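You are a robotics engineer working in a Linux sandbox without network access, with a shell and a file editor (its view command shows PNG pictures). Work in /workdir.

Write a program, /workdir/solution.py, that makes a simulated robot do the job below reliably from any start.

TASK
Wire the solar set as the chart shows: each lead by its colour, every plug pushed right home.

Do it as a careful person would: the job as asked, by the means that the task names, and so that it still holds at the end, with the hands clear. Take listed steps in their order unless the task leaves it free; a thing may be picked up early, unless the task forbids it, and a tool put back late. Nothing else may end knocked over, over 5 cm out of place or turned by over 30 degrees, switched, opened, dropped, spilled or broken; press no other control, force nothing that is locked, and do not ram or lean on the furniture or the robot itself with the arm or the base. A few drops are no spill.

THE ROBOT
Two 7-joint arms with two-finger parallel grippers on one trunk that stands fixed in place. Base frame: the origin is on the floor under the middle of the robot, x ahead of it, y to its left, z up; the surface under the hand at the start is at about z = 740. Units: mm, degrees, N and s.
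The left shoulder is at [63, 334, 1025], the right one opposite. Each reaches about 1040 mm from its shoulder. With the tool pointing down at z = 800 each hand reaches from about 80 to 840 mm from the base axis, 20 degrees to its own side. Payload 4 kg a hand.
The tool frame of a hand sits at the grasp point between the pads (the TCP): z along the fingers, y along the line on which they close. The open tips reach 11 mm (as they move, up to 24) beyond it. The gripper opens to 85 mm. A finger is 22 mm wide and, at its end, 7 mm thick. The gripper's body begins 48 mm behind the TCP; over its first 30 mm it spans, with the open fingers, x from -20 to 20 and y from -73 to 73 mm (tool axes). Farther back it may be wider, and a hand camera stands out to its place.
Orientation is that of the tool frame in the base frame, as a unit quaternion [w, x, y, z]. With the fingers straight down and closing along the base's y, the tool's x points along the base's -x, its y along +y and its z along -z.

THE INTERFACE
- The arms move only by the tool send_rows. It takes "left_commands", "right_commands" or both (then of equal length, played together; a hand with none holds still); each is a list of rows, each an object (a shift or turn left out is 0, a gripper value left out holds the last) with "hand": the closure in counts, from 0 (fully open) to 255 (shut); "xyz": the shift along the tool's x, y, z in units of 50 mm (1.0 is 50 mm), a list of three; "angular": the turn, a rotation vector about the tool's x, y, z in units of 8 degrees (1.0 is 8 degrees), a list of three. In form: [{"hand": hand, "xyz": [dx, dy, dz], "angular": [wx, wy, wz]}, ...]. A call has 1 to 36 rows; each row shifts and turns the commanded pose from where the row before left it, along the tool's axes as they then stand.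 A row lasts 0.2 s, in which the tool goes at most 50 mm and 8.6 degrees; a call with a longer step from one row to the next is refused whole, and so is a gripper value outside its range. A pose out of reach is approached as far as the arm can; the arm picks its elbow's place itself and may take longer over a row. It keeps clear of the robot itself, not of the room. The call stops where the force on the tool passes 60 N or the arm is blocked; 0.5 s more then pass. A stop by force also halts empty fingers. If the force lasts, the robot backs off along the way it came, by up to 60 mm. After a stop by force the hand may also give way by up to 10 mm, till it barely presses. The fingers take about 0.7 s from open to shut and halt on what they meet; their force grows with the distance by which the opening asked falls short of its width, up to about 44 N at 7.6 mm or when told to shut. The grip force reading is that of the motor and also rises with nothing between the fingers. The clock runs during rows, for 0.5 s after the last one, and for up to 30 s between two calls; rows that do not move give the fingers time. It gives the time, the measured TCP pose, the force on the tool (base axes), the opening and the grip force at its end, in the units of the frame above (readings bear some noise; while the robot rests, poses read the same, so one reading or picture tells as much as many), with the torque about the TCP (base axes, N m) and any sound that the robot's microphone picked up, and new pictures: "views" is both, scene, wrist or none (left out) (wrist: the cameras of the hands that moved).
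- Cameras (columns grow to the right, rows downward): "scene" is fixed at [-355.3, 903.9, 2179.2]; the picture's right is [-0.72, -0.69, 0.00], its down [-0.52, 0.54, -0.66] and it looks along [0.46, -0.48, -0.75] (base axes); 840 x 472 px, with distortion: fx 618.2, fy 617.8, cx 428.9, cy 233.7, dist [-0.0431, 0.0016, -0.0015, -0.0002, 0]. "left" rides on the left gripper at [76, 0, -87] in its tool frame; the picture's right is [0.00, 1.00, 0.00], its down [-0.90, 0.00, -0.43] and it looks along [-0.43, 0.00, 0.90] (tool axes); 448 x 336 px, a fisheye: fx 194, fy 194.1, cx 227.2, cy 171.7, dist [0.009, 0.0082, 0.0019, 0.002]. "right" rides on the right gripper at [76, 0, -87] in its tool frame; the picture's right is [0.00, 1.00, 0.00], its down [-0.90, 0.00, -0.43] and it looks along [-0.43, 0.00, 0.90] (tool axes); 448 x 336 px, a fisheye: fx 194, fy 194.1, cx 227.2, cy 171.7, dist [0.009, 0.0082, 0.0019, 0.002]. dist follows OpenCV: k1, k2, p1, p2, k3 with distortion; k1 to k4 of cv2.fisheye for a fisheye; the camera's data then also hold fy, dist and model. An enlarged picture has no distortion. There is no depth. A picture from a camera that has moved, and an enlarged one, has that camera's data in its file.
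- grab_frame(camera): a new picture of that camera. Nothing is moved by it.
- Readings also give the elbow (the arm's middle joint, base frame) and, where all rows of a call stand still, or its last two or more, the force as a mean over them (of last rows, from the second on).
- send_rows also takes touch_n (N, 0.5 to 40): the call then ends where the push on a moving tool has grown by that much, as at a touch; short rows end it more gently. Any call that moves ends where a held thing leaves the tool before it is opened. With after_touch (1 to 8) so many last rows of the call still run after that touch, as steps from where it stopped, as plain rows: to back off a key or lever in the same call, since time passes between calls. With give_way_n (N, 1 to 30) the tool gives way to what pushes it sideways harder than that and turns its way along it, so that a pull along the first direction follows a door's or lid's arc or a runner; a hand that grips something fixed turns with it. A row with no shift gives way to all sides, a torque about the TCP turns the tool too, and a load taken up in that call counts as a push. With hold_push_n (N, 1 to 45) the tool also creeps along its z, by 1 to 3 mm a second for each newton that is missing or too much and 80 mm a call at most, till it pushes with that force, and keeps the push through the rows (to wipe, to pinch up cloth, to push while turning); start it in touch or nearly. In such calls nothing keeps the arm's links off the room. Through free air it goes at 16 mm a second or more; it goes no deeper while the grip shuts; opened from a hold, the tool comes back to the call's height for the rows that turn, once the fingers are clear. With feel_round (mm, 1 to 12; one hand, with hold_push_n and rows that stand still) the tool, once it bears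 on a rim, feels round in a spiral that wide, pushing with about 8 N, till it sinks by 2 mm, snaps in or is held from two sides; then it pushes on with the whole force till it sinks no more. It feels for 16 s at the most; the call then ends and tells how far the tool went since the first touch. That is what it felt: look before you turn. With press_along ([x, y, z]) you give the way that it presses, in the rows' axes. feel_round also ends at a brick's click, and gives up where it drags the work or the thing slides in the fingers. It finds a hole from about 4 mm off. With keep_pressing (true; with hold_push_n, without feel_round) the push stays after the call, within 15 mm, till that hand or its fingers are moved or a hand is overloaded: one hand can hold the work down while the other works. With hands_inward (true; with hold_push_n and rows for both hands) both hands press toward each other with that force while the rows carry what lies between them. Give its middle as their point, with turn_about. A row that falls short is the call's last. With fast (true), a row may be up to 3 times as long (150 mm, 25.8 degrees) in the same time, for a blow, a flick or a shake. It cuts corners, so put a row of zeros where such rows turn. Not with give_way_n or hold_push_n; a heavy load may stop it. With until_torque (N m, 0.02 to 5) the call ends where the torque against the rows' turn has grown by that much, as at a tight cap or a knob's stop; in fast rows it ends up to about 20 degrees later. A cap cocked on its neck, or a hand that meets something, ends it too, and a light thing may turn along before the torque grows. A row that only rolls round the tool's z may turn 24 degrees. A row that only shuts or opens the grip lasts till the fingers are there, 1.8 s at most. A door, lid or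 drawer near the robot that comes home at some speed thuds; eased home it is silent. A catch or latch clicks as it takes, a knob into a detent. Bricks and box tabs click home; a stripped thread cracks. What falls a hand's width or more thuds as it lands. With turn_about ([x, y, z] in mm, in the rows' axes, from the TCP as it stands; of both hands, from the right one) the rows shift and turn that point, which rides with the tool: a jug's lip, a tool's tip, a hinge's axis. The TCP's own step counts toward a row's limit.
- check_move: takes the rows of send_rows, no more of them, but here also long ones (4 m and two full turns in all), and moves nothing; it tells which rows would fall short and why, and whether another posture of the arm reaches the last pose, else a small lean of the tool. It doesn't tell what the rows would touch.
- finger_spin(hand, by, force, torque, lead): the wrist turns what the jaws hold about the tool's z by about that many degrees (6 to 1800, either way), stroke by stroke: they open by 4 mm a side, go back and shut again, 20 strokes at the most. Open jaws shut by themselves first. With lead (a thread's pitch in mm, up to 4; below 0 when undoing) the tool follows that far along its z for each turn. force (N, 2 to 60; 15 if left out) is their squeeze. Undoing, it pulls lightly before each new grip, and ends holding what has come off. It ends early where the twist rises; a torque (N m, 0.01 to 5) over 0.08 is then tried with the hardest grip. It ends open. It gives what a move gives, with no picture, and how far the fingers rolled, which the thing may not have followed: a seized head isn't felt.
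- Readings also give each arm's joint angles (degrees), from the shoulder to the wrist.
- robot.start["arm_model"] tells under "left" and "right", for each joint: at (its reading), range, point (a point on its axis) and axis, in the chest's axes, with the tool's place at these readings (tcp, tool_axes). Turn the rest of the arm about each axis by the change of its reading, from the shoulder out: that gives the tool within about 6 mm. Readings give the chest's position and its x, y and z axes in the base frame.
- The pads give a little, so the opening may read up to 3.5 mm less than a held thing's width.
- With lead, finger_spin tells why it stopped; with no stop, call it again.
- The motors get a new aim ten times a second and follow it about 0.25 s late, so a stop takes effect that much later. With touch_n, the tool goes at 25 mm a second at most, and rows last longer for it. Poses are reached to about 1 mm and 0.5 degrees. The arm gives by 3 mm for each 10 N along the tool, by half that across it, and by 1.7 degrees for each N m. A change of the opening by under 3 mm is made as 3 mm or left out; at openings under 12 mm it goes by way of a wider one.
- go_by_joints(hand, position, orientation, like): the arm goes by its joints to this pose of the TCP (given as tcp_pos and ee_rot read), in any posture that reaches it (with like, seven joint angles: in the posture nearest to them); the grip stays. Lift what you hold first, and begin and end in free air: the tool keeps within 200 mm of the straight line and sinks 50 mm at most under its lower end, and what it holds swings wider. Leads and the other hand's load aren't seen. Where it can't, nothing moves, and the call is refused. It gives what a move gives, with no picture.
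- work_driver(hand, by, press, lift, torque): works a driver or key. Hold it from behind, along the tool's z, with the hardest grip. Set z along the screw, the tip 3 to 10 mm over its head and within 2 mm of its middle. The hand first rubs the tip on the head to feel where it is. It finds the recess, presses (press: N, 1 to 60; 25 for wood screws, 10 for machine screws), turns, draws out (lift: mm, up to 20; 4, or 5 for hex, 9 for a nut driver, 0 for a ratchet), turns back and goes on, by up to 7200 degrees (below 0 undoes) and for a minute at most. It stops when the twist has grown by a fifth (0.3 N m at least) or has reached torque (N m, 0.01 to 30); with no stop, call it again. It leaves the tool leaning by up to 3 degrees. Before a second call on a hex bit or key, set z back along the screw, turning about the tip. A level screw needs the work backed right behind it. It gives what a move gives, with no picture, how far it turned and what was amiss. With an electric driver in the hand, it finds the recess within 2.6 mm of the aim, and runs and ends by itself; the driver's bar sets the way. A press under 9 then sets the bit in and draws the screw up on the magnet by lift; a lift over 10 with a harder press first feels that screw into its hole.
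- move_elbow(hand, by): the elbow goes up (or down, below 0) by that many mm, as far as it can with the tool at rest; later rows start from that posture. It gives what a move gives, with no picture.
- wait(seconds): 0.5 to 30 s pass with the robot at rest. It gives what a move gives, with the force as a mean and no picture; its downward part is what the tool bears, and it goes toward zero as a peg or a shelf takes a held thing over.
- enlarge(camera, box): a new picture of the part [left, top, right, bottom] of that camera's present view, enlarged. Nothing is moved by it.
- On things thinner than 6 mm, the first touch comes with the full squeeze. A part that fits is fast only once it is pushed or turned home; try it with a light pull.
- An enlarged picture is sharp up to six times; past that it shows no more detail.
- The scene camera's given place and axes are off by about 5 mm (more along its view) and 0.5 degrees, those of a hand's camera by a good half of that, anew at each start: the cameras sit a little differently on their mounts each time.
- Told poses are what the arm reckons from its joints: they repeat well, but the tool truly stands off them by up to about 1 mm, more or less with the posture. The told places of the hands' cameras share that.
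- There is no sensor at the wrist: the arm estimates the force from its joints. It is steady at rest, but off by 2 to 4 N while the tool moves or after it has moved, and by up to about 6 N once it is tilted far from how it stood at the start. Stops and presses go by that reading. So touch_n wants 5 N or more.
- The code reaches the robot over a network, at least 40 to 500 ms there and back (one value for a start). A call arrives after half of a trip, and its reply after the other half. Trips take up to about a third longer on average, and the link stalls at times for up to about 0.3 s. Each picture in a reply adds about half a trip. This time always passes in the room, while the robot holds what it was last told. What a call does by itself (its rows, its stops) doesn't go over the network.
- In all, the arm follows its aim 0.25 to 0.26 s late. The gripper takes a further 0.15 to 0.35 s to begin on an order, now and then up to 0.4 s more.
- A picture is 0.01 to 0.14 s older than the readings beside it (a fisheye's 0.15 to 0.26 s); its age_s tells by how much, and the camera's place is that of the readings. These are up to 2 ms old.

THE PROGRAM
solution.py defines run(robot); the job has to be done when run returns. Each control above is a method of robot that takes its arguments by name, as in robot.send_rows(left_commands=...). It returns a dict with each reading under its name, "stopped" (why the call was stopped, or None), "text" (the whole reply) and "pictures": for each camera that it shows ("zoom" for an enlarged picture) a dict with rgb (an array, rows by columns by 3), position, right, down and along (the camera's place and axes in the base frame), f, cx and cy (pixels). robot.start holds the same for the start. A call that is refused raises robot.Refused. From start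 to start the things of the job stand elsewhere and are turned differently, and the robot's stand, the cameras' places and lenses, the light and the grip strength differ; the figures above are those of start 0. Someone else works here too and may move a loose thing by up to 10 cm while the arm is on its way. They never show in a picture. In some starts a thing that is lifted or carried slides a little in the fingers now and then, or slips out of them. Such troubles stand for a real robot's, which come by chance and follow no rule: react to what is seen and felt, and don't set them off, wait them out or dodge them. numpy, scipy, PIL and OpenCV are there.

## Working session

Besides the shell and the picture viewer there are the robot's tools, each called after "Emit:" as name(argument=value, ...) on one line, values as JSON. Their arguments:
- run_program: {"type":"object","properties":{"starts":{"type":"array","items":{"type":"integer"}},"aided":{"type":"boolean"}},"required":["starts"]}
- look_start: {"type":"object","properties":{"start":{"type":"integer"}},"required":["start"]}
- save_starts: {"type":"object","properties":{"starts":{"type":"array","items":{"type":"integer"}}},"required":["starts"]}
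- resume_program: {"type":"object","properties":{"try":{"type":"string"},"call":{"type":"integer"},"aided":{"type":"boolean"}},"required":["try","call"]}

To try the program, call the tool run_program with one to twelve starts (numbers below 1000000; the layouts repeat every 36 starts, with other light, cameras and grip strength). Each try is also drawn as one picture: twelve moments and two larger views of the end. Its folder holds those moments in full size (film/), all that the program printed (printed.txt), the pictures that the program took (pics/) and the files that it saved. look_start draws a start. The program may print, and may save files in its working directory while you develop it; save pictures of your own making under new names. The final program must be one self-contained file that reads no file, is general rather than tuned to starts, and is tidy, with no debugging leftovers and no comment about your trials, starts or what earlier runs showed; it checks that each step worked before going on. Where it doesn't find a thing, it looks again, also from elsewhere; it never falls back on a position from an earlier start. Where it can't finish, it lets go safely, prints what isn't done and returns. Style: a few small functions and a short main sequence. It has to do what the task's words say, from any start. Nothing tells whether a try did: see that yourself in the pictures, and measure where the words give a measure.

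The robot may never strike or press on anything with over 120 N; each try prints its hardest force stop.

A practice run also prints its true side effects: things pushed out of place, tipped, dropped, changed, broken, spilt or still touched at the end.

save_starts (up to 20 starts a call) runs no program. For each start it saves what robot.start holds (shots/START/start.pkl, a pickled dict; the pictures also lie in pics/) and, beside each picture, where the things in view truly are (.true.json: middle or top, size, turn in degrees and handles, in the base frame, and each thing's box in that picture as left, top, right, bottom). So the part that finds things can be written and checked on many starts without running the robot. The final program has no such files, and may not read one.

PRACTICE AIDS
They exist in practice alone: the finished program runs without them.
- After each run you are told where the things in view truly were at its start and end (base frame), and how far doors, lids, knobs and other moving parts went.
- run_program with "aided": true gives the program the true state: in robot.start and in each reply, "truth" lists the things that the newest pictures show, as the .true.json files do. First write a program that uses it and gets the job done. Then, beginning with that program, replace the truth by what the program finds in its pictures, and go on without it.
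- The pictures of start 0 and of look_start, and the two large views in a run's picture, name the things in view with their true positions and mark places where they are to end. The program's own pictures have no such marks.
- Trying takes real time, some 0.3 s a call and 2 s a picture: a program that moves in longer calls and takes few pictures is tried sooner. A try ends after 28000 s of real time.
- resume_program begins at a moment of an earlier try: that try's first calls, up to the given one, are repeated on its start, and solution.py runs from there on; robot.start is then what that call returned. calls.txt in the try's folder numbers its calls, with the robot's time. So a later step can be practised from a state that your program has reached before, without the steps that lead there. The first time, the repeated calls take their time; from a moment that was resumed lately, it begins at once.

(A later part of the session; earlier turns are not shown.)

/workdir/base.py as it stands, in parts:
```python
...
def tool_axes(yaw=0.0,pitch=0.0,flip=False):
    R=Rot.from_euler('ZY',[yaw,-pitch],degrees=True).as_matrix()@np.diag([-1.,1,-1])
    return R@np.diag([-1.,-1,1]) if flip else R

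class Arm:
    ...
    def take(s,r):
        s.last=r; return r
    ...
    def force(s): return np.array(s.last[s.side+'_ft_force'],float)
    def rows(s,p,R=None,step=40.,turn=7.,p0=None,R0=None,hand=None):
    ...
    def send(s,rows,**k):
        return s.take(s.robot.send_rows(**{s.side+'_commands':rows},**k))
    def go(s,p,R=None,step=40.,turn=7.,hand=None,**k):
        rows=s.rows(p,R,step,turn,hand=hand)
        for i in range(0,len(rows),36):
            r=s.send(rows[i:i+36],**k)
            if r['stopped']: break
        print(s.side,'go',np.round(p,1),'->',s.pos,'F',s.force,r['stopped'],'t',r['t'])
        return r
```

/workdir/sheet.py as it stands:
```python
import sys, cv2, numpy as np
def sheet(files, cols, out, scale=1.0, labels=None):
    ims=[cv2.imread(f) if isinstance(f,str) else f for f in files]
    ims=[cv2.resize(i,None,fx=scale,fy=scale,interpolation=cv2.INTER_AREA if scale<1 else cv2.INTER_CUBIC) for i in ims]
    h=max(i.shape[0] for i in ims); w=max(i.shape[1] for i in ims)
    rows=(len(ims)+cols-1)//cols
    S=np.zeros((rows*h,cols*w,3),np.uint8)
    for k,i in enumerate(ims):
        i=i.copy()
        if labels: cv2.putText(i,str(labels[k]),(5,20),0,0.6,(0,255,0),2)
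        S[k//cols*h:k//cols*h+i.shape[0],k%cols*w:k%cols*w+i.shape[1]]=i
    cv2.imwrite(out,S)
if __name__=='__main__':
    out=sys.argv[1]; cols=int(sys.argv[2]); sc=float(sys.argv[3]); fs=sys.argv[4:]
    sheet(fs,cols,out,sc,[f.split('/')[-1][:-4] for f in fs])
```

View /workdir/tmp/a.png

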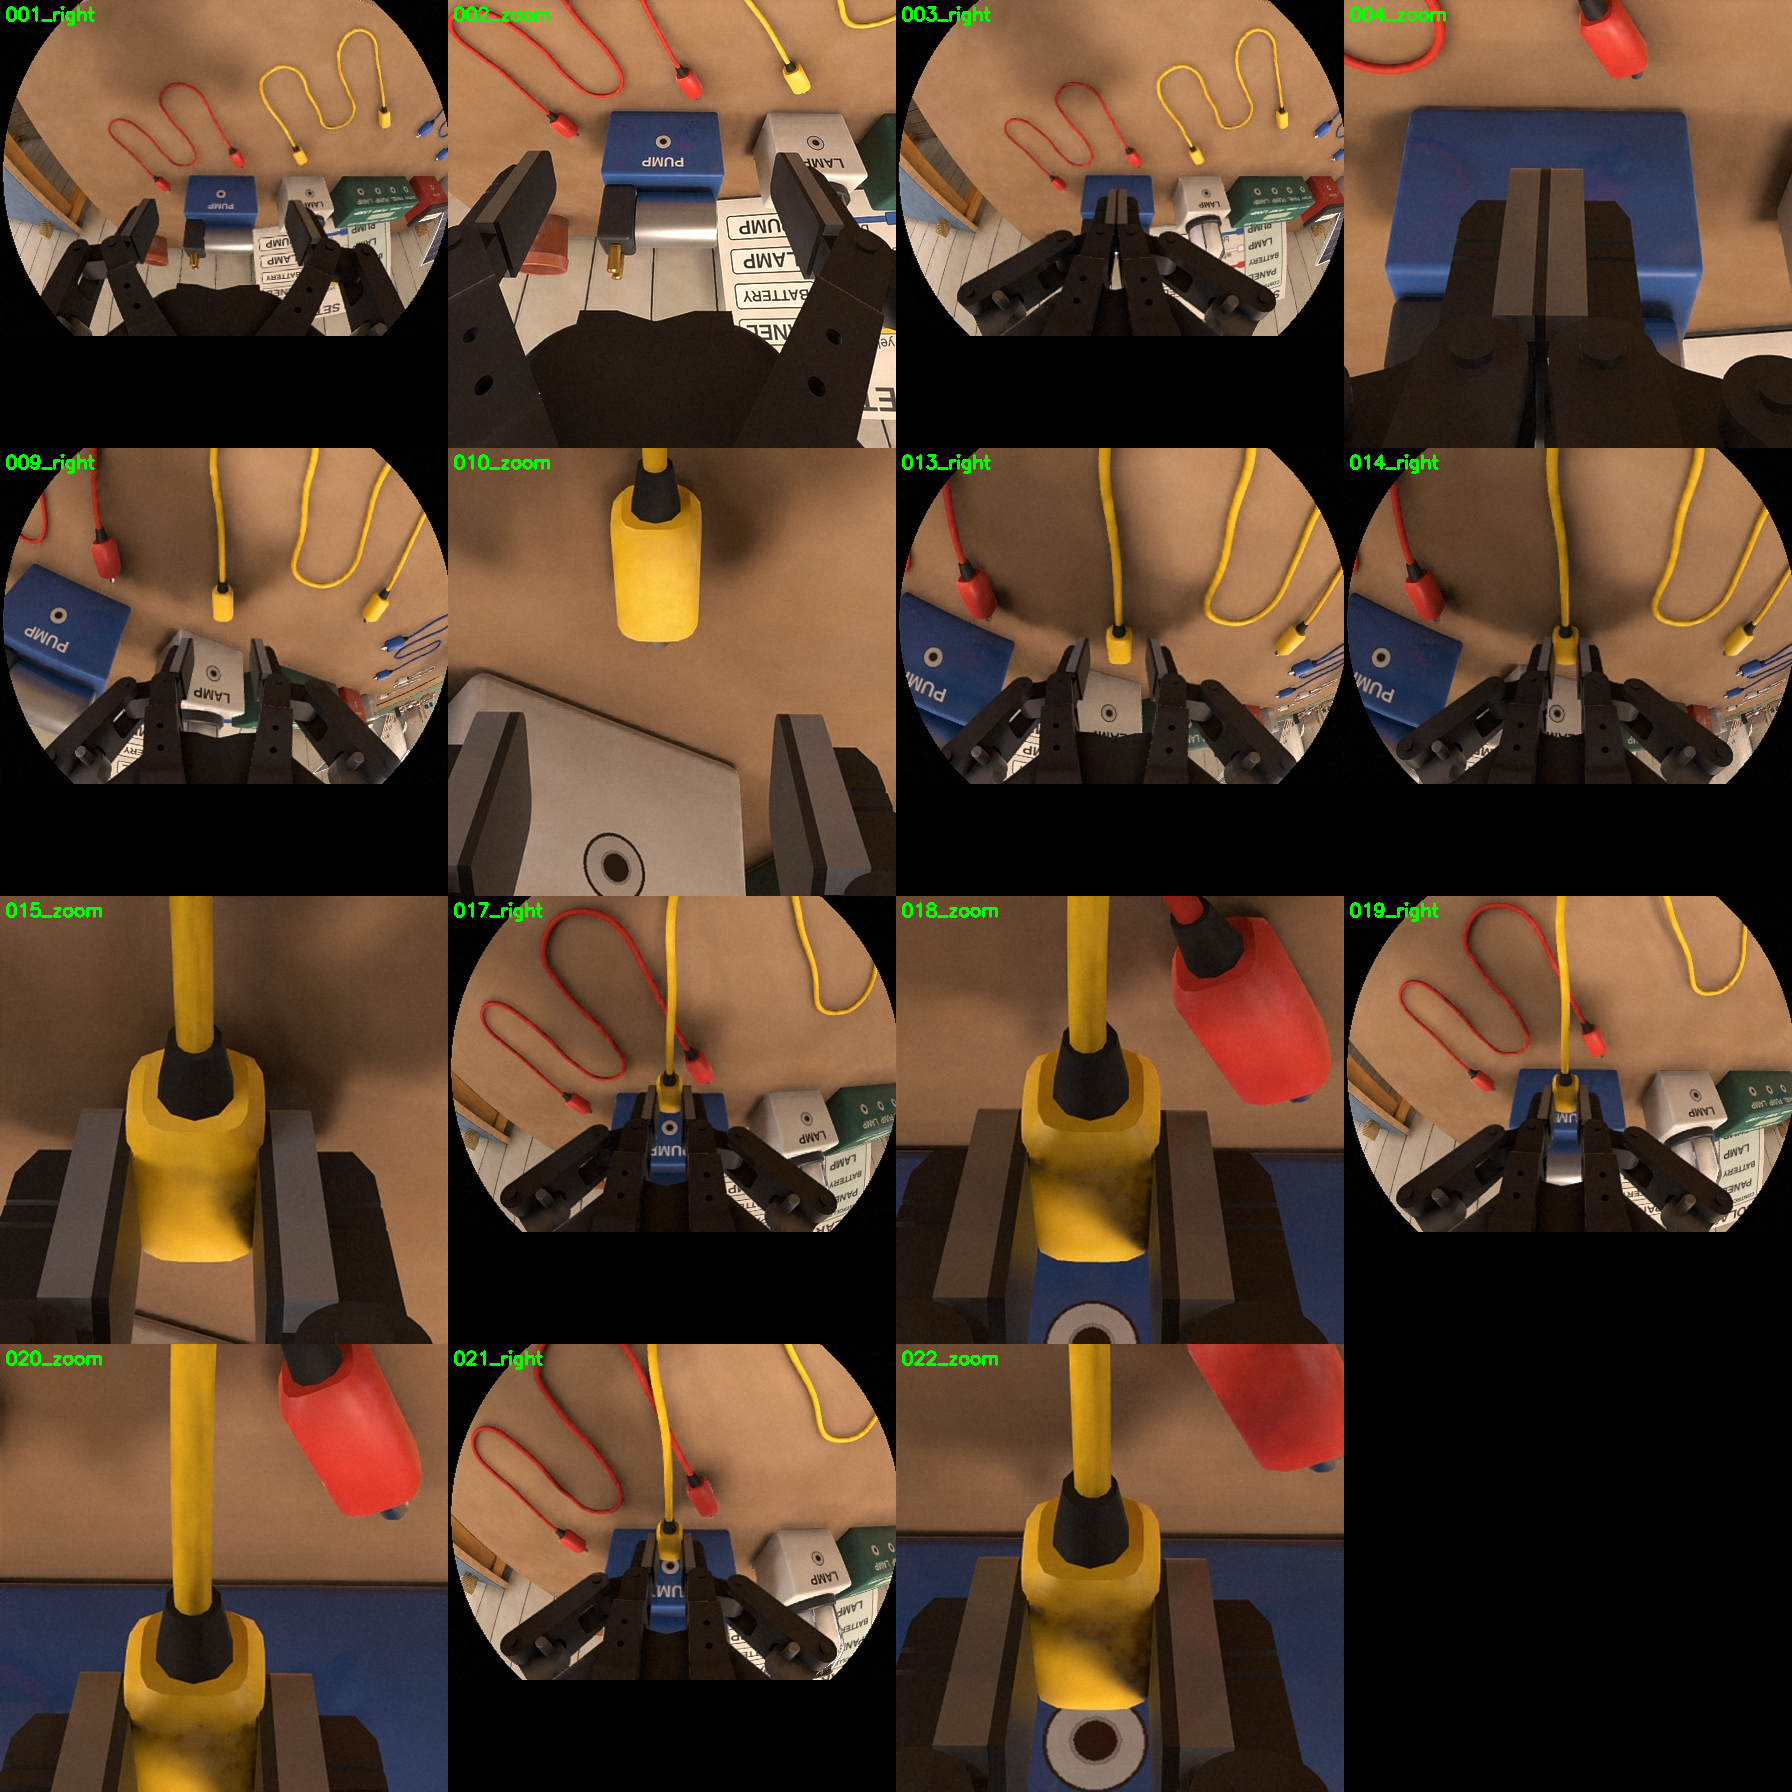

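```bash
cd /workdir; cat runs/005_start2/calls.txt | tail -3; cat base.py > solution.py; cat >> solution.py <<'E'

def show(R,tag=''):
    r=R.last
    extra=[l for l in r['text'].split('\n') if not l.startswith(('left_','right_','chest','t:','right joints','left joints'))]
    print(tag,R.pos,'F',R.force,'open',r[R.side+'_opening'],r['stopped'],extra,[(t['centre'],t['yaw'],t['tilt']) for t in r.get('truth',[]) if t['name']=='yellow plug' and t['centre'][2]>760])

def run(robot):
    R=Arm(robot,'right')
    A=R.R
    R.go([570,-285,801.5],A)
    for i in range(16):
        R.send([{'xyz':(A.T@[2,0,0]/50).tolist()},{},{}],views='wrist' if i%3==0 else 'none'); show(R,i)
        if R.force[0]<-45: break
    robot.enlarge(camera='right',box=[187,160,267,240])
    R.send([{'hand':170}],views='wrist'); show(R)
    R.go(R.pos+[-20,0,40],views='both'); show(R)
    robot.enlarge(camera='right',box=[187,130,267,210])
E
```

```text
18 18.7 s enlarge
19 19.6 s send_rows
20 19.8 s enlarge
```

Emit:
resume_program(try="runs/005_start2", call=19, aided=true)

```text
start 2: the program ran to its end; ended at 44 s after 21 calls; force stops 0; side effects: none; picture: runs/006_start2/film.png
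truly, at the start (base frame, mm): yellow lead middle [436.0, -151.0, 743.0]; yellow plug middle [461.0, -42.0, 748.0], turned -55.0 degrees; yellow plug middle [548.0, -164.0, 748.0], turned -55.0 degrees; red lead middle [516.0, -365.0, 743.0]; red plug middle [556.0, -261.0, 748.0], turned -63.0 degrees; red plug middle [624.0, -394.0, 748.0], turned -63.0 degrees; white lead middle [472.0, 485.0, 743.0]; white plug middle [583.0, 498.0, 748.0], turned -125.0 degrees; white plug middle [496.0, 376.0, 748.0], turned -125.0 degrees; blue lead middle [415.0, 181.0, 743.0]; blue plug middle [520.0, 219.0, 748.0], turned -112.0 degrees; blue plug middle [465.0, 80.0, 748.0], turned -112.0 degrees
truly, at the end (base frame, mm): yellow lead middle [447.0, -187.0, 748.0]; yellow plug middle [461.0, -42.0, 748.0], turned -55.0 degrees; yellow plug middle [590.0, -285.0, 781.0], turned -90.0 degrees; red lead middle [516.0, -365.0, 743.0]; red plug middle [556.0, -261.0, 748.0], turned -63.0 degrees; red plug middle [624.0, -394.0, 748.0], turned -63.0 degrees; white lead middle [472.0, 485.0, 743.0]; white plug middle [583.0, 498.0, 748.0], turned -125.0 degrees; white plug middle [496.0, 376.0, 748.0], turned -125.0 degrees; blue lead middle [415.0, 181.0, 743.0]; blue plug middle [520.0, 219.0, 748.0], turned -112.0 degrees; blue plug middle [465.0, 80.0, 748.0], turned -112.0 degrees; wiring chart middle [883.0, 18.0, 873.0], turned -78.0 degrees; clay pot middle [940.0, -500.0, 782.0], turned -90.0 degrees
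right go [ 570.  -285.   801.5] -> [ 570.5 -285.   802.1] F [-1.5 -1.1 -0.6] None t 20.6
0 [ 571.8 -285.   802.1] F [-1.6 -0.1 -1.1] open 15.5 None [] [([579.0, -285.0, 782.0], -90.0, 91)]
1 [ 574.1 -284.8  801.9] F [-2.   0.2 -0.2] open 15.5 None [] [([581.0, -285.0, 781.0], -90.0, 91)]
2 [ 574.8 -284.8  801.1] F [-2.9  0.2 -3.2] open 15.5 None [] [([581.0, -285.0, 780.0], -90.0, 89)]
3 [ 575.9 -284.8  801.1] F [-5.2 -0.1 -1.8] open 15.5 None [] [([583.0, -285.0, 780.0], -90.0, 89)]
4 [ 576.9 -284.8  801.2] F [-7.7 -0.4 -0.6] open 15.5 None [] [([583.0, -285.0, 780.0], -90.0, 89)]
5 [ 577.4 -284.6  801.3] F [-9.7 -0.5  0.2] open 15.5 None [] [([584.0, -285.0, 781.0], -90.0, 89)]
6 [ 577.7 -284.7  801.4] F [-11.6   0.3   1.1] open 15.5 None [] [([584.0, -285.0, 781.0], -90.0, 89)]
7 [ 578.7 -284.6  801.1] F [-14.9  -0.4   2. ] open 15.5 None [] [([585.0, -285.0, 781.0], -90.0, 88)]
8 [ 579.2 -284.6  801.2] F [-18.   -0.5   2.6] open 15.5 None [] [([585.0, -285.0, 781.0], -90.0, 88)]
9 [ 579.7 -284.6  801.7] F [-21.4   0.2   3.6] open 15.5 None [] [([586.0, -285.0, 781.0], -90.0, 88)]
10 [ 580.1 -284.7  801.7] F [-23.    0.2   4.5] open 15.5 None [] [([586.0, -285.0, 781.0], -90.0, 88)]
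11 [ 584.2 -284.7  801.2] F [-18.8   0.    2.4] open 15.5 None ['heard: snap'] [([590.0, -285.0, 781.0], -90.0, 88)]
12 [ 584.3 -284.7  801.2] F [-21.6   0.1   3.8] open 15.5 None [] [([591.0, -285.0, 781.0], -90.0, 88)]
13 [ 584.3 -284.6  801.3] F [-26.    0.4   5.2] open 15.5 None [] [([591.0, -285.0, 781.0], -90.0, 88)]
14 [ 584.4 -284.6  801.3] F [-30.3   0.8   6.6] open 15.5 None [] [([591.0, -285.0, 781.0], -90.0, 88)]
15 [ 584.5 -284.6  801.3] F [-31.9   0.7   6.1] open 15.5 None [] [([591.0, -285.0, 781.0], -90.0, 88)]
 [ 584.6 -284.6  801.5] F [-1.7 -0.5 -0.9] open 28.5 None [] [([590.0, -285.0, 781.0], -90.0, 88)]
right go [ 564.6 -284.6  841.5] -> [ 580.5 -285.3  841.6] F [-0.3 -1.   0.6] None t 43.8
 [ 580.5 -285.3  841.6] F [-0.3 -1.   0.6] open 28.5 None [] [([590.0, -285.0, 781.0], -90.0, 88)]
```

```bash
cd /workdir; ls runs/006_start2/pics/*.png | xargs -n1 basename | tr '\n' ' '; python3 sheet.py tmp/a.png 4 1 $(ls runs/006_start2/pics/*.png | grep -v -e 000_ -e scene -e left | tail -8)
```

```text
023_right.png 025_right.png 029_right.png 032_right.png 036_right.png 040_right.png 043_right.png 044_zoom.png 046_right.png 047_right.png 047_scene.png 048_zoom.png 
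```

View /workdir/tmp/a.png

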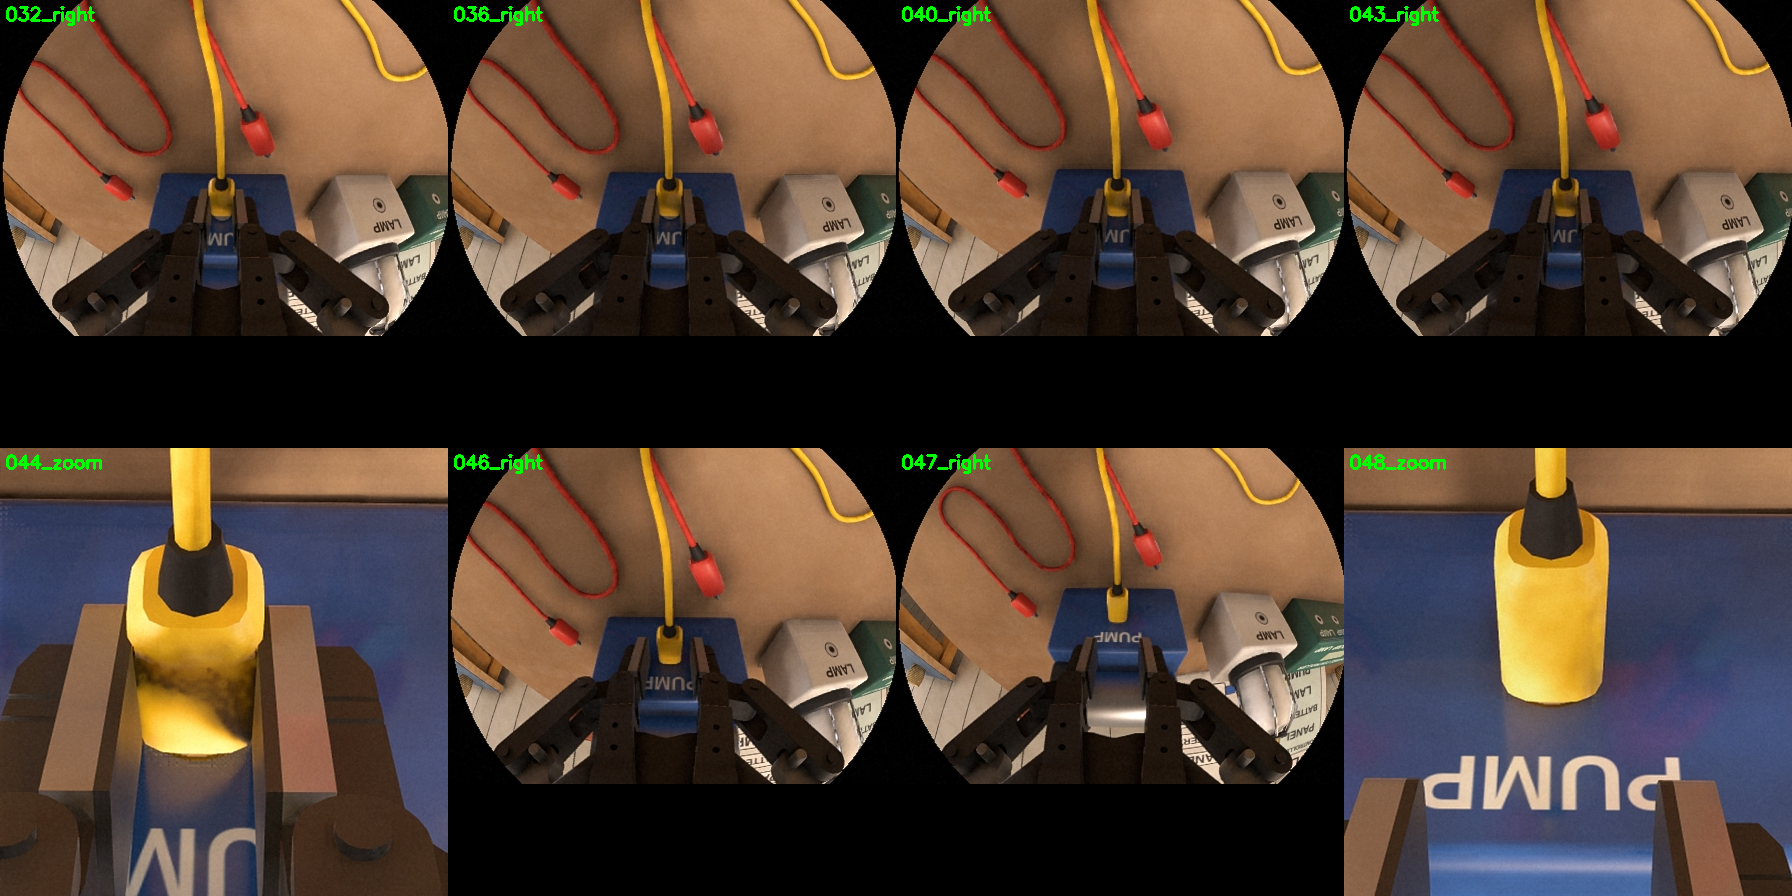

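```bash
cd /workdir; cat base.py > solution.py; cat >> solution.py <<'E'

def both(L,R,pl,pr,A,**k):
    a=L.rows(pl,A); b=R.rows(pr,A); n=max(len(a),len(b))
    a+=[{}]*(n-len(a)); b+=[{}]*(n-len(b))
    r=L.robot.send_rows(left_commands=a+[{}],right_commands=b+[{}],**k); L.take(r); R.take(r)
    print(L.pos,R.pos,r['stopped'])

def run(robot):
    L=Arm(robot,'left'); R=Arm(robot,'right')
    A=tool_axes(0,25)
    for yl,yr in ((420,-60),(180,-320)):
        both(L,R,[440,yl,920],[440,yr,920],A,views='wrist')
        for c in ('left','right'):
            robot.enlarge(camera=c,box=[137,70,317,250])
    r=R.go([440,-320,920],A,hand=255)
    L.go([440,180,920],A,hand=255)
    for c in ('left','right'):
        robot.enlarge(camera=c,box=[187,165,267,245])
E
```

```text
(no output)
```

Emit:
run_program(starts=[0,1,2,3,4,5,6,7,8,9,10,11], aided=true)

```text
start 0: the program ran to its end; ended at 8 s after 10 calls; force stops 0; side effects: none; picture: runs/007_start0/film.png
truly, at the start (base frame, mm): yellow lead middle [396.0, -65.0, 743.0]; yellow plug middle [416.0, 46.0, 748.0], turned -52.0 degrees; yellow plug middle [508.0, -73.0, 748.0], turned -52.0 degrees; red lead middle [460.0, -307.0, 743.0]; red plug middle [512.0, -207.0, 748.0], turned -70.0 degrees; red plug middle [565.0, -348.0, 748.0], turned -70.0 degrees; white lead middle [461.0, 454.0, 743.0]; white plug middle [521.0, 549.0, 748.0], turned -74.0 degrees; white plug middle [562.0, 405.0, 748.0], turned -74.0 degrees; blue lead middle [401.0, 140.0, 743.0]; blue plug middle [438.0, 191.0, 748.0], turned -57.0 degrees; blue plug middle [520.0, 65.0, 748.0], turned -57.0 degrees
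truly, at the end (base frame, mm): yellow lead middle [396.0, -65.0, 743.0]; yellow plug middle [416.0, 46.0, 748.0], turned -52.0 degrees; yellow plug middle [508.0, -73.0, 748.0], turned -52.0 degrees; red lead middle [460.0, -307.0, 743.0]; red plug middle [512.0, -207.0, 748.0], turned -70.0 degrees; red plug middle [565.0, -348.0, 748.0], turned -70.0 degrees; white lead middle [461.0, 454.0, 743.0]; white plug middle [521.0, 549.0, 748.0], turned -74.0 degrees; white plug middle [562.0, 405.0, 748.0], turned -74.0 degrees; blue lead middle [401.0, 140.0, 743.0]; blue plug middle [438.0, 191.0, 748.0], turned -57.0 degrees; blue plug middle [520.0, 65.0, 748.0], turned -57.0 degrees
[439.4 420.6 920.1] [440.1 -59.4 919.7] None
[441.5 178.8 919.8] [ 440.  -320.4  920.4] None
right go [ 440 -320  920] -> [ 440.5 -319.7  919.4] F [ 0.5 -0.2  1.4] None t 6.3
left go [440 180 920] -> [439.4 180.8 919.7] F [1.2 0.4 0.2] None t 7.6

start 1: the program ran to its end; ended at 10 s after 10 calls; force stops 0; side effects: none; picture: runs/007_start1/film.png
truly, at the start (base frame, mm): yellow lead middle [444.0, -115.0, 743.0]; yellow plug middle [552.0, -84.0, 748.0], turned -116.0 degrees; yellow plug middle [487.0, -219.0, 748.0], turned -116.0 degrees; red lead middle [429.0, -386.0, 743.0]; red plug middle [492.0, -293.0, 748.0], turned -76.0 degrees; red plug middle [528.0, -439.0, 748.0], turned -76.0 degrees; white lead middle [462.0, 347.0, 743.0]; white plug middle [560.0, 403.0, 748.0], turned -102.0 degrees; white plug middle [528.0, 256.0, 748.0], turned -102.0 degrees; blue lead middle [492.0, 67.0, 743.0]; blue plug middle [586.0, 129.0, 748.0], turned -98.0 degrees; blue plug middle [564.0, -20.0, 748.0], turned -98.0 degrees
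truly, at the end (base frame, mm): yellow lead middle [444.0, -115.0, 743.0]; yellow plug middle [552.0, -84.0, 748.0], turned -116.0 degrees; yellow plug middle [487.0, -219.0, 748.0], turned -116.0 degrees; red lead middle [429.0, -386.0, 743.0]; red plug middle [492.0, -293.0, 748.0], turned -76.0 degrees; red plug middle [528.0, -439.0, 748.0], turned -76.0 degrees; white lead middle [462.0, 347.0, 743.0]; white plug middle [560.0, 403.0, 748.0], turned -102.0 degrees; white plug middle [528.0, 256.0, 748.0], turned -102.0 degrees; blue lead middle [492.0, 67.0, 743.0]; blue plug middle [586.0, 129.0, 748.0], turned -98.0 degrees; blue plug middle [564.0, -20.0, 748.0], turned -98.0 degrees
[440.4 420.  920. ] [439.3 -59.9 920.1] None
[440.  179.9 918.7] [ 439.7 -320.3  921.3] None
right go [ 440 -320  920] -> [ 440.4 -319.8  920.4] F [ 2.5 -0.1 -0.9] None t 8.2
left go [440 180 920] -> [439.8 180.4 919.7] F [-2.8  1.7  1. ] None t 9.6

start 2: the program ran to its end; ended at 9 s after 10 calls; force stops 0; side effects: none; picture: runs/007_start2/film.png
truly, at the start (base frame, mm): yellow lead middle [436.0, -151.0, 743.0]; yellow plug middle [461.0, -42.0, 748.0], turned -55.0 degrees; yellow plug middle [548.0, -164.0, 748.0], turned -55.0 degrees; red lead middle [516.0, -365.0, 743.0]; red plug middle [556.0, -261.0, 748.0], turned -63.0 degrees; red plug middle [624.0, -394.0, 748.0], turned -63.0 degrees; white lead middle [472.0, 485.0, 743.0]; white plug middle [583.0, 498.0, 748.0], turned -125.0 degrees; white plug middle [496.0, 376.0, 748.0], turned -125.0 degrees; blue lead middle [415.0, 181.0, 743.0]; blue plug middle [520.0, 219.0, 748.0], turned -112.0 degrees; blue plug middle [465.0, 80.0, 748.0], turned -112.0 degrees
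truly, at the end (base frame, mm): yellow lead middle [436.0, -151.0, 743.0]; yellow plug middle [461.0, -42.0, 748.0], turned -55.0 degrees; yellow plug middle [548.0, -164.0, 748.0], turned -55.0 degrees; red lead middle [516.0, -365.0, 743.0]; red plug middle [556.0, -261.0, 748.0], turned -63.0 degrees; red plug middle [624.0, -394.0, 748.0], turned -63.0 degrees; white lead middle [472.0, 485.0, 743.0]; white plug middle [583.0, 498.0, 748.0], turned -125.0 degrees; white plug middle [496.0, 376.0, 748.0], turned -125.0 degrees; blue lead middle [415.0, 181.0, 743.0]; blue plug middle [520.0, 219.0, 748.0], turned -112.0 degrees; blue plug middle [465.0, 80.0, 748.0], turned -112.0 degrees
[439.5 420.1 919.9] [440.3 -59.8 920.4] None
[441.  179.6 919.7] [ 441.1 -320.5  920. ] None
right go [ 440 -320  920] -> [ 439.8 -320.4  919.9] F [-2.6  1.1  0.6] None t 6.8
left go [440 180 920] -> [440.  180.7 919.8] F [ 1.  -1.2  0.9] None t 8.2

start 3: the program ran to its end; ended at 12 s after 10 calls; force stops 0; side effects: none; picture: runs/007_start3/film.png
truly, at the start (base frame, mm): yellow lead middle [493.0, -71.0, 743.0]; yellow plug middle [574.0, 5.0, 748.0], turned -89.0 degrees; yellow plug middle [577.0, -145.0, 748.0], turned -89.0 degrees; red lead middle [387.0, -343.0, 742.0]; red plug middle [447.0, -248.0, 748.0], turned -75.0 degrees; red plug middle [487.0, -393.0, 748.0], turned -75.0 degrees; white lead middle [536.0, 248.0, 744.0]; white plug middle [599.0, 280.0, 751.0], turned -90.0 degrees; white plug middle [615.0, 135.0, 748.0], turned -86.0 degrees; blue lead middle [478.0, 164.0, 743.0]; blue plug middle [588.0, 186.0, 748.0], turned -120.0 degrees; blue plug middle [512.0, 57.0, 748.0], turned -120.0 degrees
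truly, at the end (base frame, mm): yellow lead middle [493.0, -71.0, 743.0]; yellow plug middle [574.0, 5.0, 748.0], turned -89.0 degrees; yellow plug middle [577.0, -145.0, 748.0], turned -89.0 degrees; red lead middle [387.0, -343.0, 742.0]; red plug middle [447.0, -248.0, 748.0], turned -75.0 degrees; red plug middle [487.0, -393.0, 748.0], turned -75.0 degrees; white lead middle [536.0, 248.0, 744.0]; white plug middle [599.0, 280.0, 751.0], turned -90.0 degrees; white plug middle [615.0, 135.0, 748.0], turned -86.0 degrees; blue lead middle [478.0, 164.0, 743.0]; blue plug middle [588.0, 186.0, 748.0], turned -120.0 degrees; blue plug middle [512.0, 57.0, 748.0], turned -120.0 degrees
[439.8 420.2 920.2] [440.3 -60.1 920.3] None
[440.5 179.9 919.8] [ 439.9 -320.1  918.4] None
right go [ 440 -320  920] -> [ 439.8 -319.7  919.8] F [ 1.   1.7 -1.5] None t 9.0
left go [440 180 920] -> [440.6 180.2 920. ] F [ 1.3 -0.5  1.3] None t 10.7

start 4: the program ran to its end; ended at 8 s after 10 calls; force stops 0; side effects: none; picture: runs/007_start4/film.png
truly, at the start (base frame, mm): yellow lead middle [468.0, -41.0, 743.0]; yellow plug middle [576.0, -8.0, 748.0], turned -111.0 degrees; yellow plug middle [514.0, -144.0, 748.0], turned -114.0 degrees; red lead middle [482.0, -337.0, 743.0]; red plug middle [518.0, -230.0, 748.0], turned -61.0 degrees; red plug middle [591.0, -361.0, 748.0], turned -61.0 degrees; white lead middle [462.0, 304.0, 743.0]; white plug middle [499.0, 410.0, 748.0], turned -62.0 degrees; white plug middle [570.0, 277.0, 748.0], turned -62.0 degrees; blue lead middle [480.0, 85.0, 743.0]; blue plug middle [531.0, 183.0, 748.0], turned -69.0 degrees; blue plug middle [588.0, 44.0, 748.0], turned -66.0 degrees
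truly, at the end (base frame, mm): yellow lead middle [468.0, -41.0, 743.0]; yellow plug middle [576.0, -8.0, 748.0], turned -111.0 degrees; yellow plug middle [514.0, -144.0, 748.0], turned -114.0 degrees; red lead middle [482.0, -337.0, 743.0]; red plug middle [518.0, -230.0, 748.0], turned -61.0 degrees; red plug middle [591.0, -361.0, 748.0], turned -61.0 degrees; white lead middle [462.0, 304.0, 743.0]; white plug middle [499.0, 410.0, 748.0], turned -62.0 degrees; white plug middle [570.0, 277.0, 748.0], turned -62.0 degrees; blue lead middle [480.0, 85.0, 743.0]; blue plug middle [531.0, 183.0, 748.0], turned -69.0 degrees; blue plug middle [588.0, 44.0, 748.0], turned -66.0 degrees
[440.1 420.3 920.1] [439.9 -59.5 920.4] None
[440.9 179.4 919.7] [ 438.9 -320.5  919.7] None
right go [ 440 -320  920] -> [ 440.7 -320.3  919.7] F [ 0.6 -1.6  0. ] None t 6.7
left go [440 180 920] -> [439.7 180.5 919.8] F [ 0.6  0.1 -0.9] None t 8.1

start 5: the program ran to its end; ended at 10 s after 10 calls; force stops 0; side effects: none; picture: runs/007_start5/film.png
truly, at the start (base frame, mm): yellow lead middle [504.0, -111.0, 743.0]; yellow plug middle [605.0, -64.0, 748.0], turned -107.0 degrees; yellow plug middle [561.0, -207.0, 748.0], turned -107.0 degrees; red lead middle [406.0, -351.0, 743.0]; red plug middle [491.0, -278.0, 748.0], turned -92.0 degrees; red plug middle [487.0, -428.0, 748.0], turned -92.0 degrees; white lead middle [480.0, 315.0, 743.0]; white plug middle [531.0, 415.0, 748.0], turned -69.0 degrees; white plug middle [585.0, 275.0, 748.0], turned -69.0 degrees; blue lead middle [501.0, 80.0, 743.0]; blue plug middle [585.0, 154.0, 748.0], turned -90.0 degrees; blue plug middle [585.0, 4.0, 748.0], turned -90.0 degrees
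truly, at the end (base frame, mm): yellow lead middle [504.0, -111.0, 743.0]; yellow plug middle [605.0, -64.0, 748.0], turned -107.0 degrees; yellow plug middle [561.0, -207.0, 748.0], turned -107.0 degrees; red lead middle [406.0, -351.0, 743.0]; red plug middle [491.0, -278.0, 748.0], turned -92.0 degrees; red plug middle [487.0, -428.0, 748.0], turned -92.0 degrees; white lead middle [480.0, 315.0, 743.0]; white plug middle [531.0, 415.0, 748.0], turned -69.0 degrees; white plug middle [585.0, 275.0, 748.0], turned -69.0 degrees; blue lead middle [501.0, 80.0, 743.0]; blue plug middle [585.0, 154.0, 748.0], turned -90.0 degrees; blue plug middle [585.0, 4.0, 748.0], turned -90.0 degrees
[439.7 420.4 919.9] [440.5 -59.6 920.2] None
[440.5 179.9 920.2] [ 440.1 -320.3  919.3] None
right go [ 440 -320  920] -> [ 440.1 -320.3  919.8] F [-1.7  1.   0.3] None t 7.9
left go [440 180 920] -> [440.4 180.3 920.4] F [-1.4  1.9 -2.1] None t 9.4

start 6: the program ran to its end; ended at 13 s after 10 calls; force stops 0; side effects: none; picture: runs/007_start6/film.png
truly, at the start (base frame, mm): yellow lead middle [362.0, -154.0, 743.0]; yellow plug middle [428.0, -63.0, 748.0], turned -78.0 degrees; yellow plug middle [459.0, -210.0, 748.0], turned -78.0 degrees; red lead middle [319.0, -348.0, 743.0]; red plug middle [402.0, -272.0, 748.0], turned -90.0 degrees; red plug middle [403.0, -422.0, 748.0], turned -90.0 degrees; white lead middle [434.0, 251.0, 743.0]; white plug middle [502.0, 299.0, 752.0], turned -84.0 degrees; white plug middle [515.0, 143.0, 748.0], turned -86.0 degrees; blue lead middle [349.0, 51.0, 743.0]; blue plug middle [430.0, 128.0, 748.0], turned -88.0 degrees; blue plug middle [434.0, -22.0, 748.0], turned -88.0 degrees; wiring chart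 middle [807.0, 71.0, 873.0], turned -90.0 degrees
truly, at the end (base frame, mm): yellow lead middle [362.0, -154.0, 743.0]; yellow plug middle [428.0, -63.0, 748.0], turned -78.0 degrees; yellow plug middle [459.0, -210.0, 748.0], turned -78.0 degrees; red lead middle [319.0, -348.0, 743.0]; red plug middle [402.0, -272.0, 748.0], turned -90.0 degrees; red plug middle [403.0, -422.0, 748.0], turned -90.0 degrees; white lead middle [434.0, 251.0, 743.0]; white plug middle [502.0, 299.0, 752.0], turned -84.0 degrees; white plug middle [515.0, 143.0, 748.0], turned -86.0 degrees; blue lead middle [349.0, 51.0, 743.0]; blue plug middle [430.0, 128.0, 748.0], turned -88.0 degrees; blue plug middle [434.0, -22.0, 748.0], turned -88.0 degrees; wiring chart middle [807.0, 71.0, 873.0], turned -90.0 degrees
[439.8 419.8 919.6] [439.5 -59.8 920.2] None
[440.5 179.7 920.2] [ 440.3 -320.7  919.2] None
right go [ 440 -320  920] -> [ 440.7 -319.7  920.3] F [ 3.6  3.3 -0.9] None t 9.6
left go [440 180 920] -> [440.4 179.8 920.3] F [ 0.1  0.1 -0.3] None t 11.5

start 7: the program ran to its end; ended at 13 s after 10 calls; force stops 0; side effects: none; picture: runs/007_start7/film.png
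truly, at the start (base frame, mm): yellow lead middle [456.0, -189.0, 743.0]; yellow plug middle [521.0, -98.0, 748.0], turned -77.0 degrees; yellow plug middle [554.0, -244.0, 748.0], turned -77.0 degrees; red lead middle [471.0, -369.0, 743.0]; red plug middle [555.0, -294.0, 748.0], turned -90.0 degrees; red plug middle [554.0, -444.0, 748.0], turned -90.0 degrees; white lead middle [356.0, 175.0, 738.0]; white plug middle [421.0, 266.0, 748.0], turned -78.0 degrees; white plug middle [453.0, 119.0, 748.0], turned -78.0 degrees; blue lead middle [502.0, 155.0, 743.0]; blue plug middle [606.0, 198.0, 748.0], turned -109.0 degrees; blue plug middle [556.0, 57.0, 748.0], turned -109.0 degrees
truly, at the end (base frame, mm): yellow lead middle [456.0, -189.0, 743.0]; yellow plug middle [521.0, -98.0, 748.0], turned -77.0 degrees; yellow plug middle [554.0, -244.0, 748.0], turned -77.0 degrees; red lead middle [471.0, -369.0, 743.0]; red plug middle [555.0, -294.0, 748.0], turned -90.0 degrees; red plug middle [554.0, -444.0, 748.0], turned -90.0 degrees; white lead middle [356.0, 175.0, 738.0]; white plug middle [421.0, 266.0, 748.0], turned -78.0 degrees; white plug middle [453.0, 119.0, 748.0], turned -78.0 degrees; blue lead middle [502.0, 155.0, 743.0]; blue plug middle [606.0, 198.0, 748.0], turned -109.0 degrees; blue plug middle [556.0, 57.0, 748.0], turned -109.0 degrees
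[440.  419.9 919.7] [439.8 -59.8 920.5] None
[440.5 180.  919.3] [ 439.8 -321.1  919.1] None
right go [ 440 -320  920] -> [ 439.7 -319.7  920.3] F [-1.8 -1.2  1.8] None t 10.2
left go [440 180 920] -> [440.8 180.3 920.4] F [1.4 0.6 0. ] None t 11.8

start 8: the program ran to its end; ended at 12 s after 10 calls; force stops 0; side effects: none; picture: runs/007_start8/film.png
truly, at the start (base frame, mm): yellow lead middle [498.0, -185.0, 743.0]; yellow plug middle [544.0, -83.0, 748.0], turned -66.0 degrees; yellow plug middle [604.0, -221.0, 748.0], turned -66.0 degrees; red lead middle [540.0, -362.0, 743.0]; red plug middle [644.0, -319.0, 748.0], turned -110.0 degrees; red plug middle [594.0, -461.0, 748.0], turned -110.0 degrees; white lead middle [543.0, 278.0, 743.0]; white plug middle [571.0, 386.0, 748.0], turned -57.0 degrees; white plug middle [654.0, 261.0, 748.0], turned -57.0 degrees; blue lead middle [507.0, 1.0, 743.0]; blue plug middle [538.0, 33.0, 748.0], turned -54.0 degrees; blue plug middle [627.0, -88.0, 748.0], turned -54.0 degrees
truly, at the end (base frame, mm): yellow lead middle [498.0, -185.0, 743.0]; yellow plug middle [544.0, -83.0, 748.0], turned -66.0 degrees; yellow plug middle [604.0, -221.0, 748.0], turned -66.0 degrees; red lead middle [540.0, -362.0, 743.0]; red plug middle [644.0, -319.0, 748.0], turned -110.0 degrees; red plug middle [594.0, -461.0, 748.0], turned -110.0 degrees; white lead middle [543.0, 278.0, 743.0]; white plug middle [571.0, 386.0, 748.0], turned -57.0 degrees; white plug middle [654.0, 261.0, 748.0], turned -57.0 degrees; blue lead middle [507.0, 1.0, 743.0]; blue plug middle [538.0, 33.0, 748.0], turned -54.0 degrees; blue plug middle [627.0, -88.0, 748.0], turned -54.0 degrees
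[440.3 420.2 920.2] [439.9 -60.2 919.7] None
[439.9 179.9 921.1] [ 439.  -319.7  919.7] None
right go [ 440 -320  920] -> [ 440.2 -320.1  919.7] F [ 2.6 -1.1 -2.1] None t 9.6
left go [440 180 920] -> [439.9 180.3 920.1] F [-0.7  0.4  0.7] None t 11.3

start 9: the program ran to its end; ended at 9 s after 10 calls; force stops 0; side effects: none; picture: runs/007_start9/film.png
truly, at the start (base frame, mm): yellow lead middle [492.0, -78.0, 743.0]; yellow plug middle [586.0, -17.0, 748.0], turned -99.0 degrees; yellow plug middle [562.0, -165.0, 748.0], turned -99.0 degrees; red lead middle [569.0, -261.0, 743.0]; red plug middle [630.0, -152.0, 748.0], turned -80.0 degrees; red plug middle [657.0, -299.0, 748.0], turned -79.0 degrees; white lead middle [596.0, 478.0, 743.0]; white plug middle [703.0, 511.0, 748.0], turned -115.0 degrees; white plug middle [640.0, 375.0, 748.0], turned -115.0 degrees; blue lead middle [551.0, 179.0, 743.0]; blue plug middle [593.0, 283.0, 748.0], turned -64.0 degrees; blue plug middle [660.0, 148.0, 748.0], turned -64.0 degrees
truly, at the end (base frame, mm): yellow lead middle [492.0, -78.0, 743.0]; yellow plug middle [586.0, -17.0, 748.0], turned -99.0 degrees; yellow plug middle [562.0, -165.0, 748.0], turned -99.0 degrees; red lead middle [569.0, -261.0, 743.0]; red plug middle [630.0, -152.0, 748.0], turned -80.0 degrees; red plug middle [657.0, -299.0, 748.0], turned -79.0 degrees; white lead middle [596.0, 478.0, 743.0]; white plug middle [703.0, 511.0, 748.0], turned -115.0 degrees; white plug middle [640.0, 375.0, 748.0], turned -115.0 degrees; blue lead middle [551.0, 179.0, 743.0]; blue plug middle [593.0, 283.0, 748.0], turned -64.0 degrees; blue plug middle [660.0, 148.0, 748.0], turned -64.0 degrees
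[439.9 419.5 919.9] [439.7 -60.1 920.2] None
[440.  180.2 919.5] [ 438.5 -320.   919.9] None
right go [ 440 -320  920] -> [ 440.8 -319.8  920.2] F [-0.8 -0.8  0.7] None t 6.9
left go [440 180 920] -> [440.  180.2 920.1] F [1.8 0.7 1.4] None t 8.5

start 10: the program ran to its end; ended at 12 s after 10 calls; force stops 0; side effects: none; picture: runs/007_start10/film.png
truly, at the start (base frame, mm): yellow lead middle [449.0, -22.0, 743.0]; yellow plug middle [556.0, 6.0, 748.0], turned -118.0 degrees; yellow plug middle [487.0, -127.0, 748.0], turned -118.0 degrees; red lead middle [550.0, -396.0, 743.0]; red plug middle [577.0, -287.0, 748.0], turned -56.0 degrees; red plug middle [661.0, -412.0, 748.0], turned -56.0 degrees; white lead middle [488.0, 379.0, 743.0]; white plug middle [587.0, 432.0, 748.0], turned -104.0 degrees; white plug middle [550.0, 286.0, 748.0], turned -104.0 degrees; blue lead middle [442.0, 138.0, 743.0]; blue plug middle [510.0, 225.0, 748.0], turned -78.0 degrees; blue plug middle [538.0, 77.0, 748.0], turned -86.0 degrees
truly, at the end (base frame, mm): yellow lead middle [449.0, -22.0, 743.0]; yellow plug middle [556.0, 6.0, 748.0], turned -118.0 degrees; yellow plug middle [487.0, -127.0, 748.0], turned -118.0 degrees; red lead middle [550.0, -396.0, 743.0]; red plug middle [577.0, -287.0, 748.0], turned -56.0 degrees; red plug middle [661.0, -412.0, 748.0], turned -56.0 degrees; white lead middle [488.0, 379.0, 743.0]; white plug middle [587.0, 432.0, 748.0], turned -104.0 degrees; white plug middle [550.0, 286.0, 748.0], turned -104.0 degrees; blue lead middle [442.0, 138.0, 743.0]; blue plug middle [510.0, 225.0, 748.0], turned -78.0 degrees; blue plug middle [538.0, 77.0, 748.0], turned -86.0 degrees
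[439.7 419.7 920.2] [440.1 -59.7 920.1] None
[440.1 180.2 919. ] [ 440.1 -320.4  919.5] None
right go [ 440 -320  920] -> [ 440.2 -319.6  920.9] F [-0.5 -1.6  1.2] None t 8.9
left go [440 180 920] -> [440.  180.4 919.7] F [-1.2  0.3  0.6] None t 10.4

start 11: the program ran to its end; ended at 9 s after 10 calls; force stops 0; side effects: none; picture: runs/007_start11/film.png
truly, at the start (base frame, mm): yellow lead middle [345.0, -47.0, 743.0]; yellow plug middle [451.0, -10.0, 748.0], turned -113.0 degrees; yellow plug middle [393.0, -149.0, 748.0], turned -113.0 degrees; red lead middle [356.0, -228.0, 743.0]; red plug middle [460.0, -186.0, 748.0], turned -110.0 degrees; red plug middle [408.0, -327.0, 748.0], turned -110.0 degrees; white lead middle [276.0, 349.0, 741.0]; white plug middle [333.0, 445.0, 748.0], turned -73.0 degrees; white plug middle [377.0, 302.0, 748.0], turned -73.0 degrees; blue lead middle [349.0, 205.0, 743.0]; blue plug middle [463.0, 224.0, 748.0], turned -127.0 degrees; blue plug middle [373.0, 104.0, 748.0], turned -127.0 degrees; wiring chart middle [809.0, -105.0, 873.0], turned -82.0 degrees
truly, at the end (base frame, mm): yellow lead middle [345.0, -47.0, 743.0]; yellow plug middle [451.0, -10.0, 748.0], turned -113.0 degrees; yellow plug middle [393.0, -149.0, 748.0], turned -113.0 degrees; red lead middle [356.0, -228.0, 743.0]; red plug middle [460.0, -186.0, 748.0], turned -110.0 degrees; red plug middle [408.0, -327.0, 748.0], turned -110.0 degrees; white lead middle [276.0, 349.0, 741.0]; white plug middle [333.0, 445.0, 748.0], turned -73.0 degrees; white plug middle [377.0, 302.0, 748.0], turned -73.0 degrees; blue lead middle [349.0, 205.0, 743.0]; blue plug middle [463.0, 224.0, 748.0], turned -127.0 degrees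; blue plug middle [373.0, 104.0, 748.0], turned -127.0 degrees; wiring chart middle [809.0, -105.0, 873.0], turned -82.0 degrees
[440.  420.4 920. ] [439.6 -59.8 920.2] None
[439.  179.3 920.1] [ 440.4 -320.4  918.9] None
right go [ 440 -320  920] -> [ 439.5 -319.8  920.1] F [ 0.   1.2 -0.1] None t 7.1
left go [440 180 920] -> [440.3 180.7 920.3] F [ 1.7 -1.3 -1.5] None t 8.4
```

```bash
cd /workdir; ls runs/007_start0/pics/*.png | xargs -n1 basename | tr '\n' ' '; python3 - <<'E'
from sheet import *
import glob
fs=[];lab=[]
for s in (0,6,9,11):
    f=sorted(x for x in glob.glob(f'runs/007_start{s}/pics/*.png') if '000_' not in x and 'zoom' not in x)
    fs+=f; lab+=[f'{s} '+x.split('/')[-1] for x in f]
sheet(fs,4,'tmp/a.png',1,lab)
E
```

```text
000_left.png 000_right.png 000_scene.png 001_left.png 001_right.png 002_zoom.png 003_zoom.png 004_left.png 004_right.png 005_zoom.png 006_zoom.png 010_zoom.png 011_zoom.png 
```

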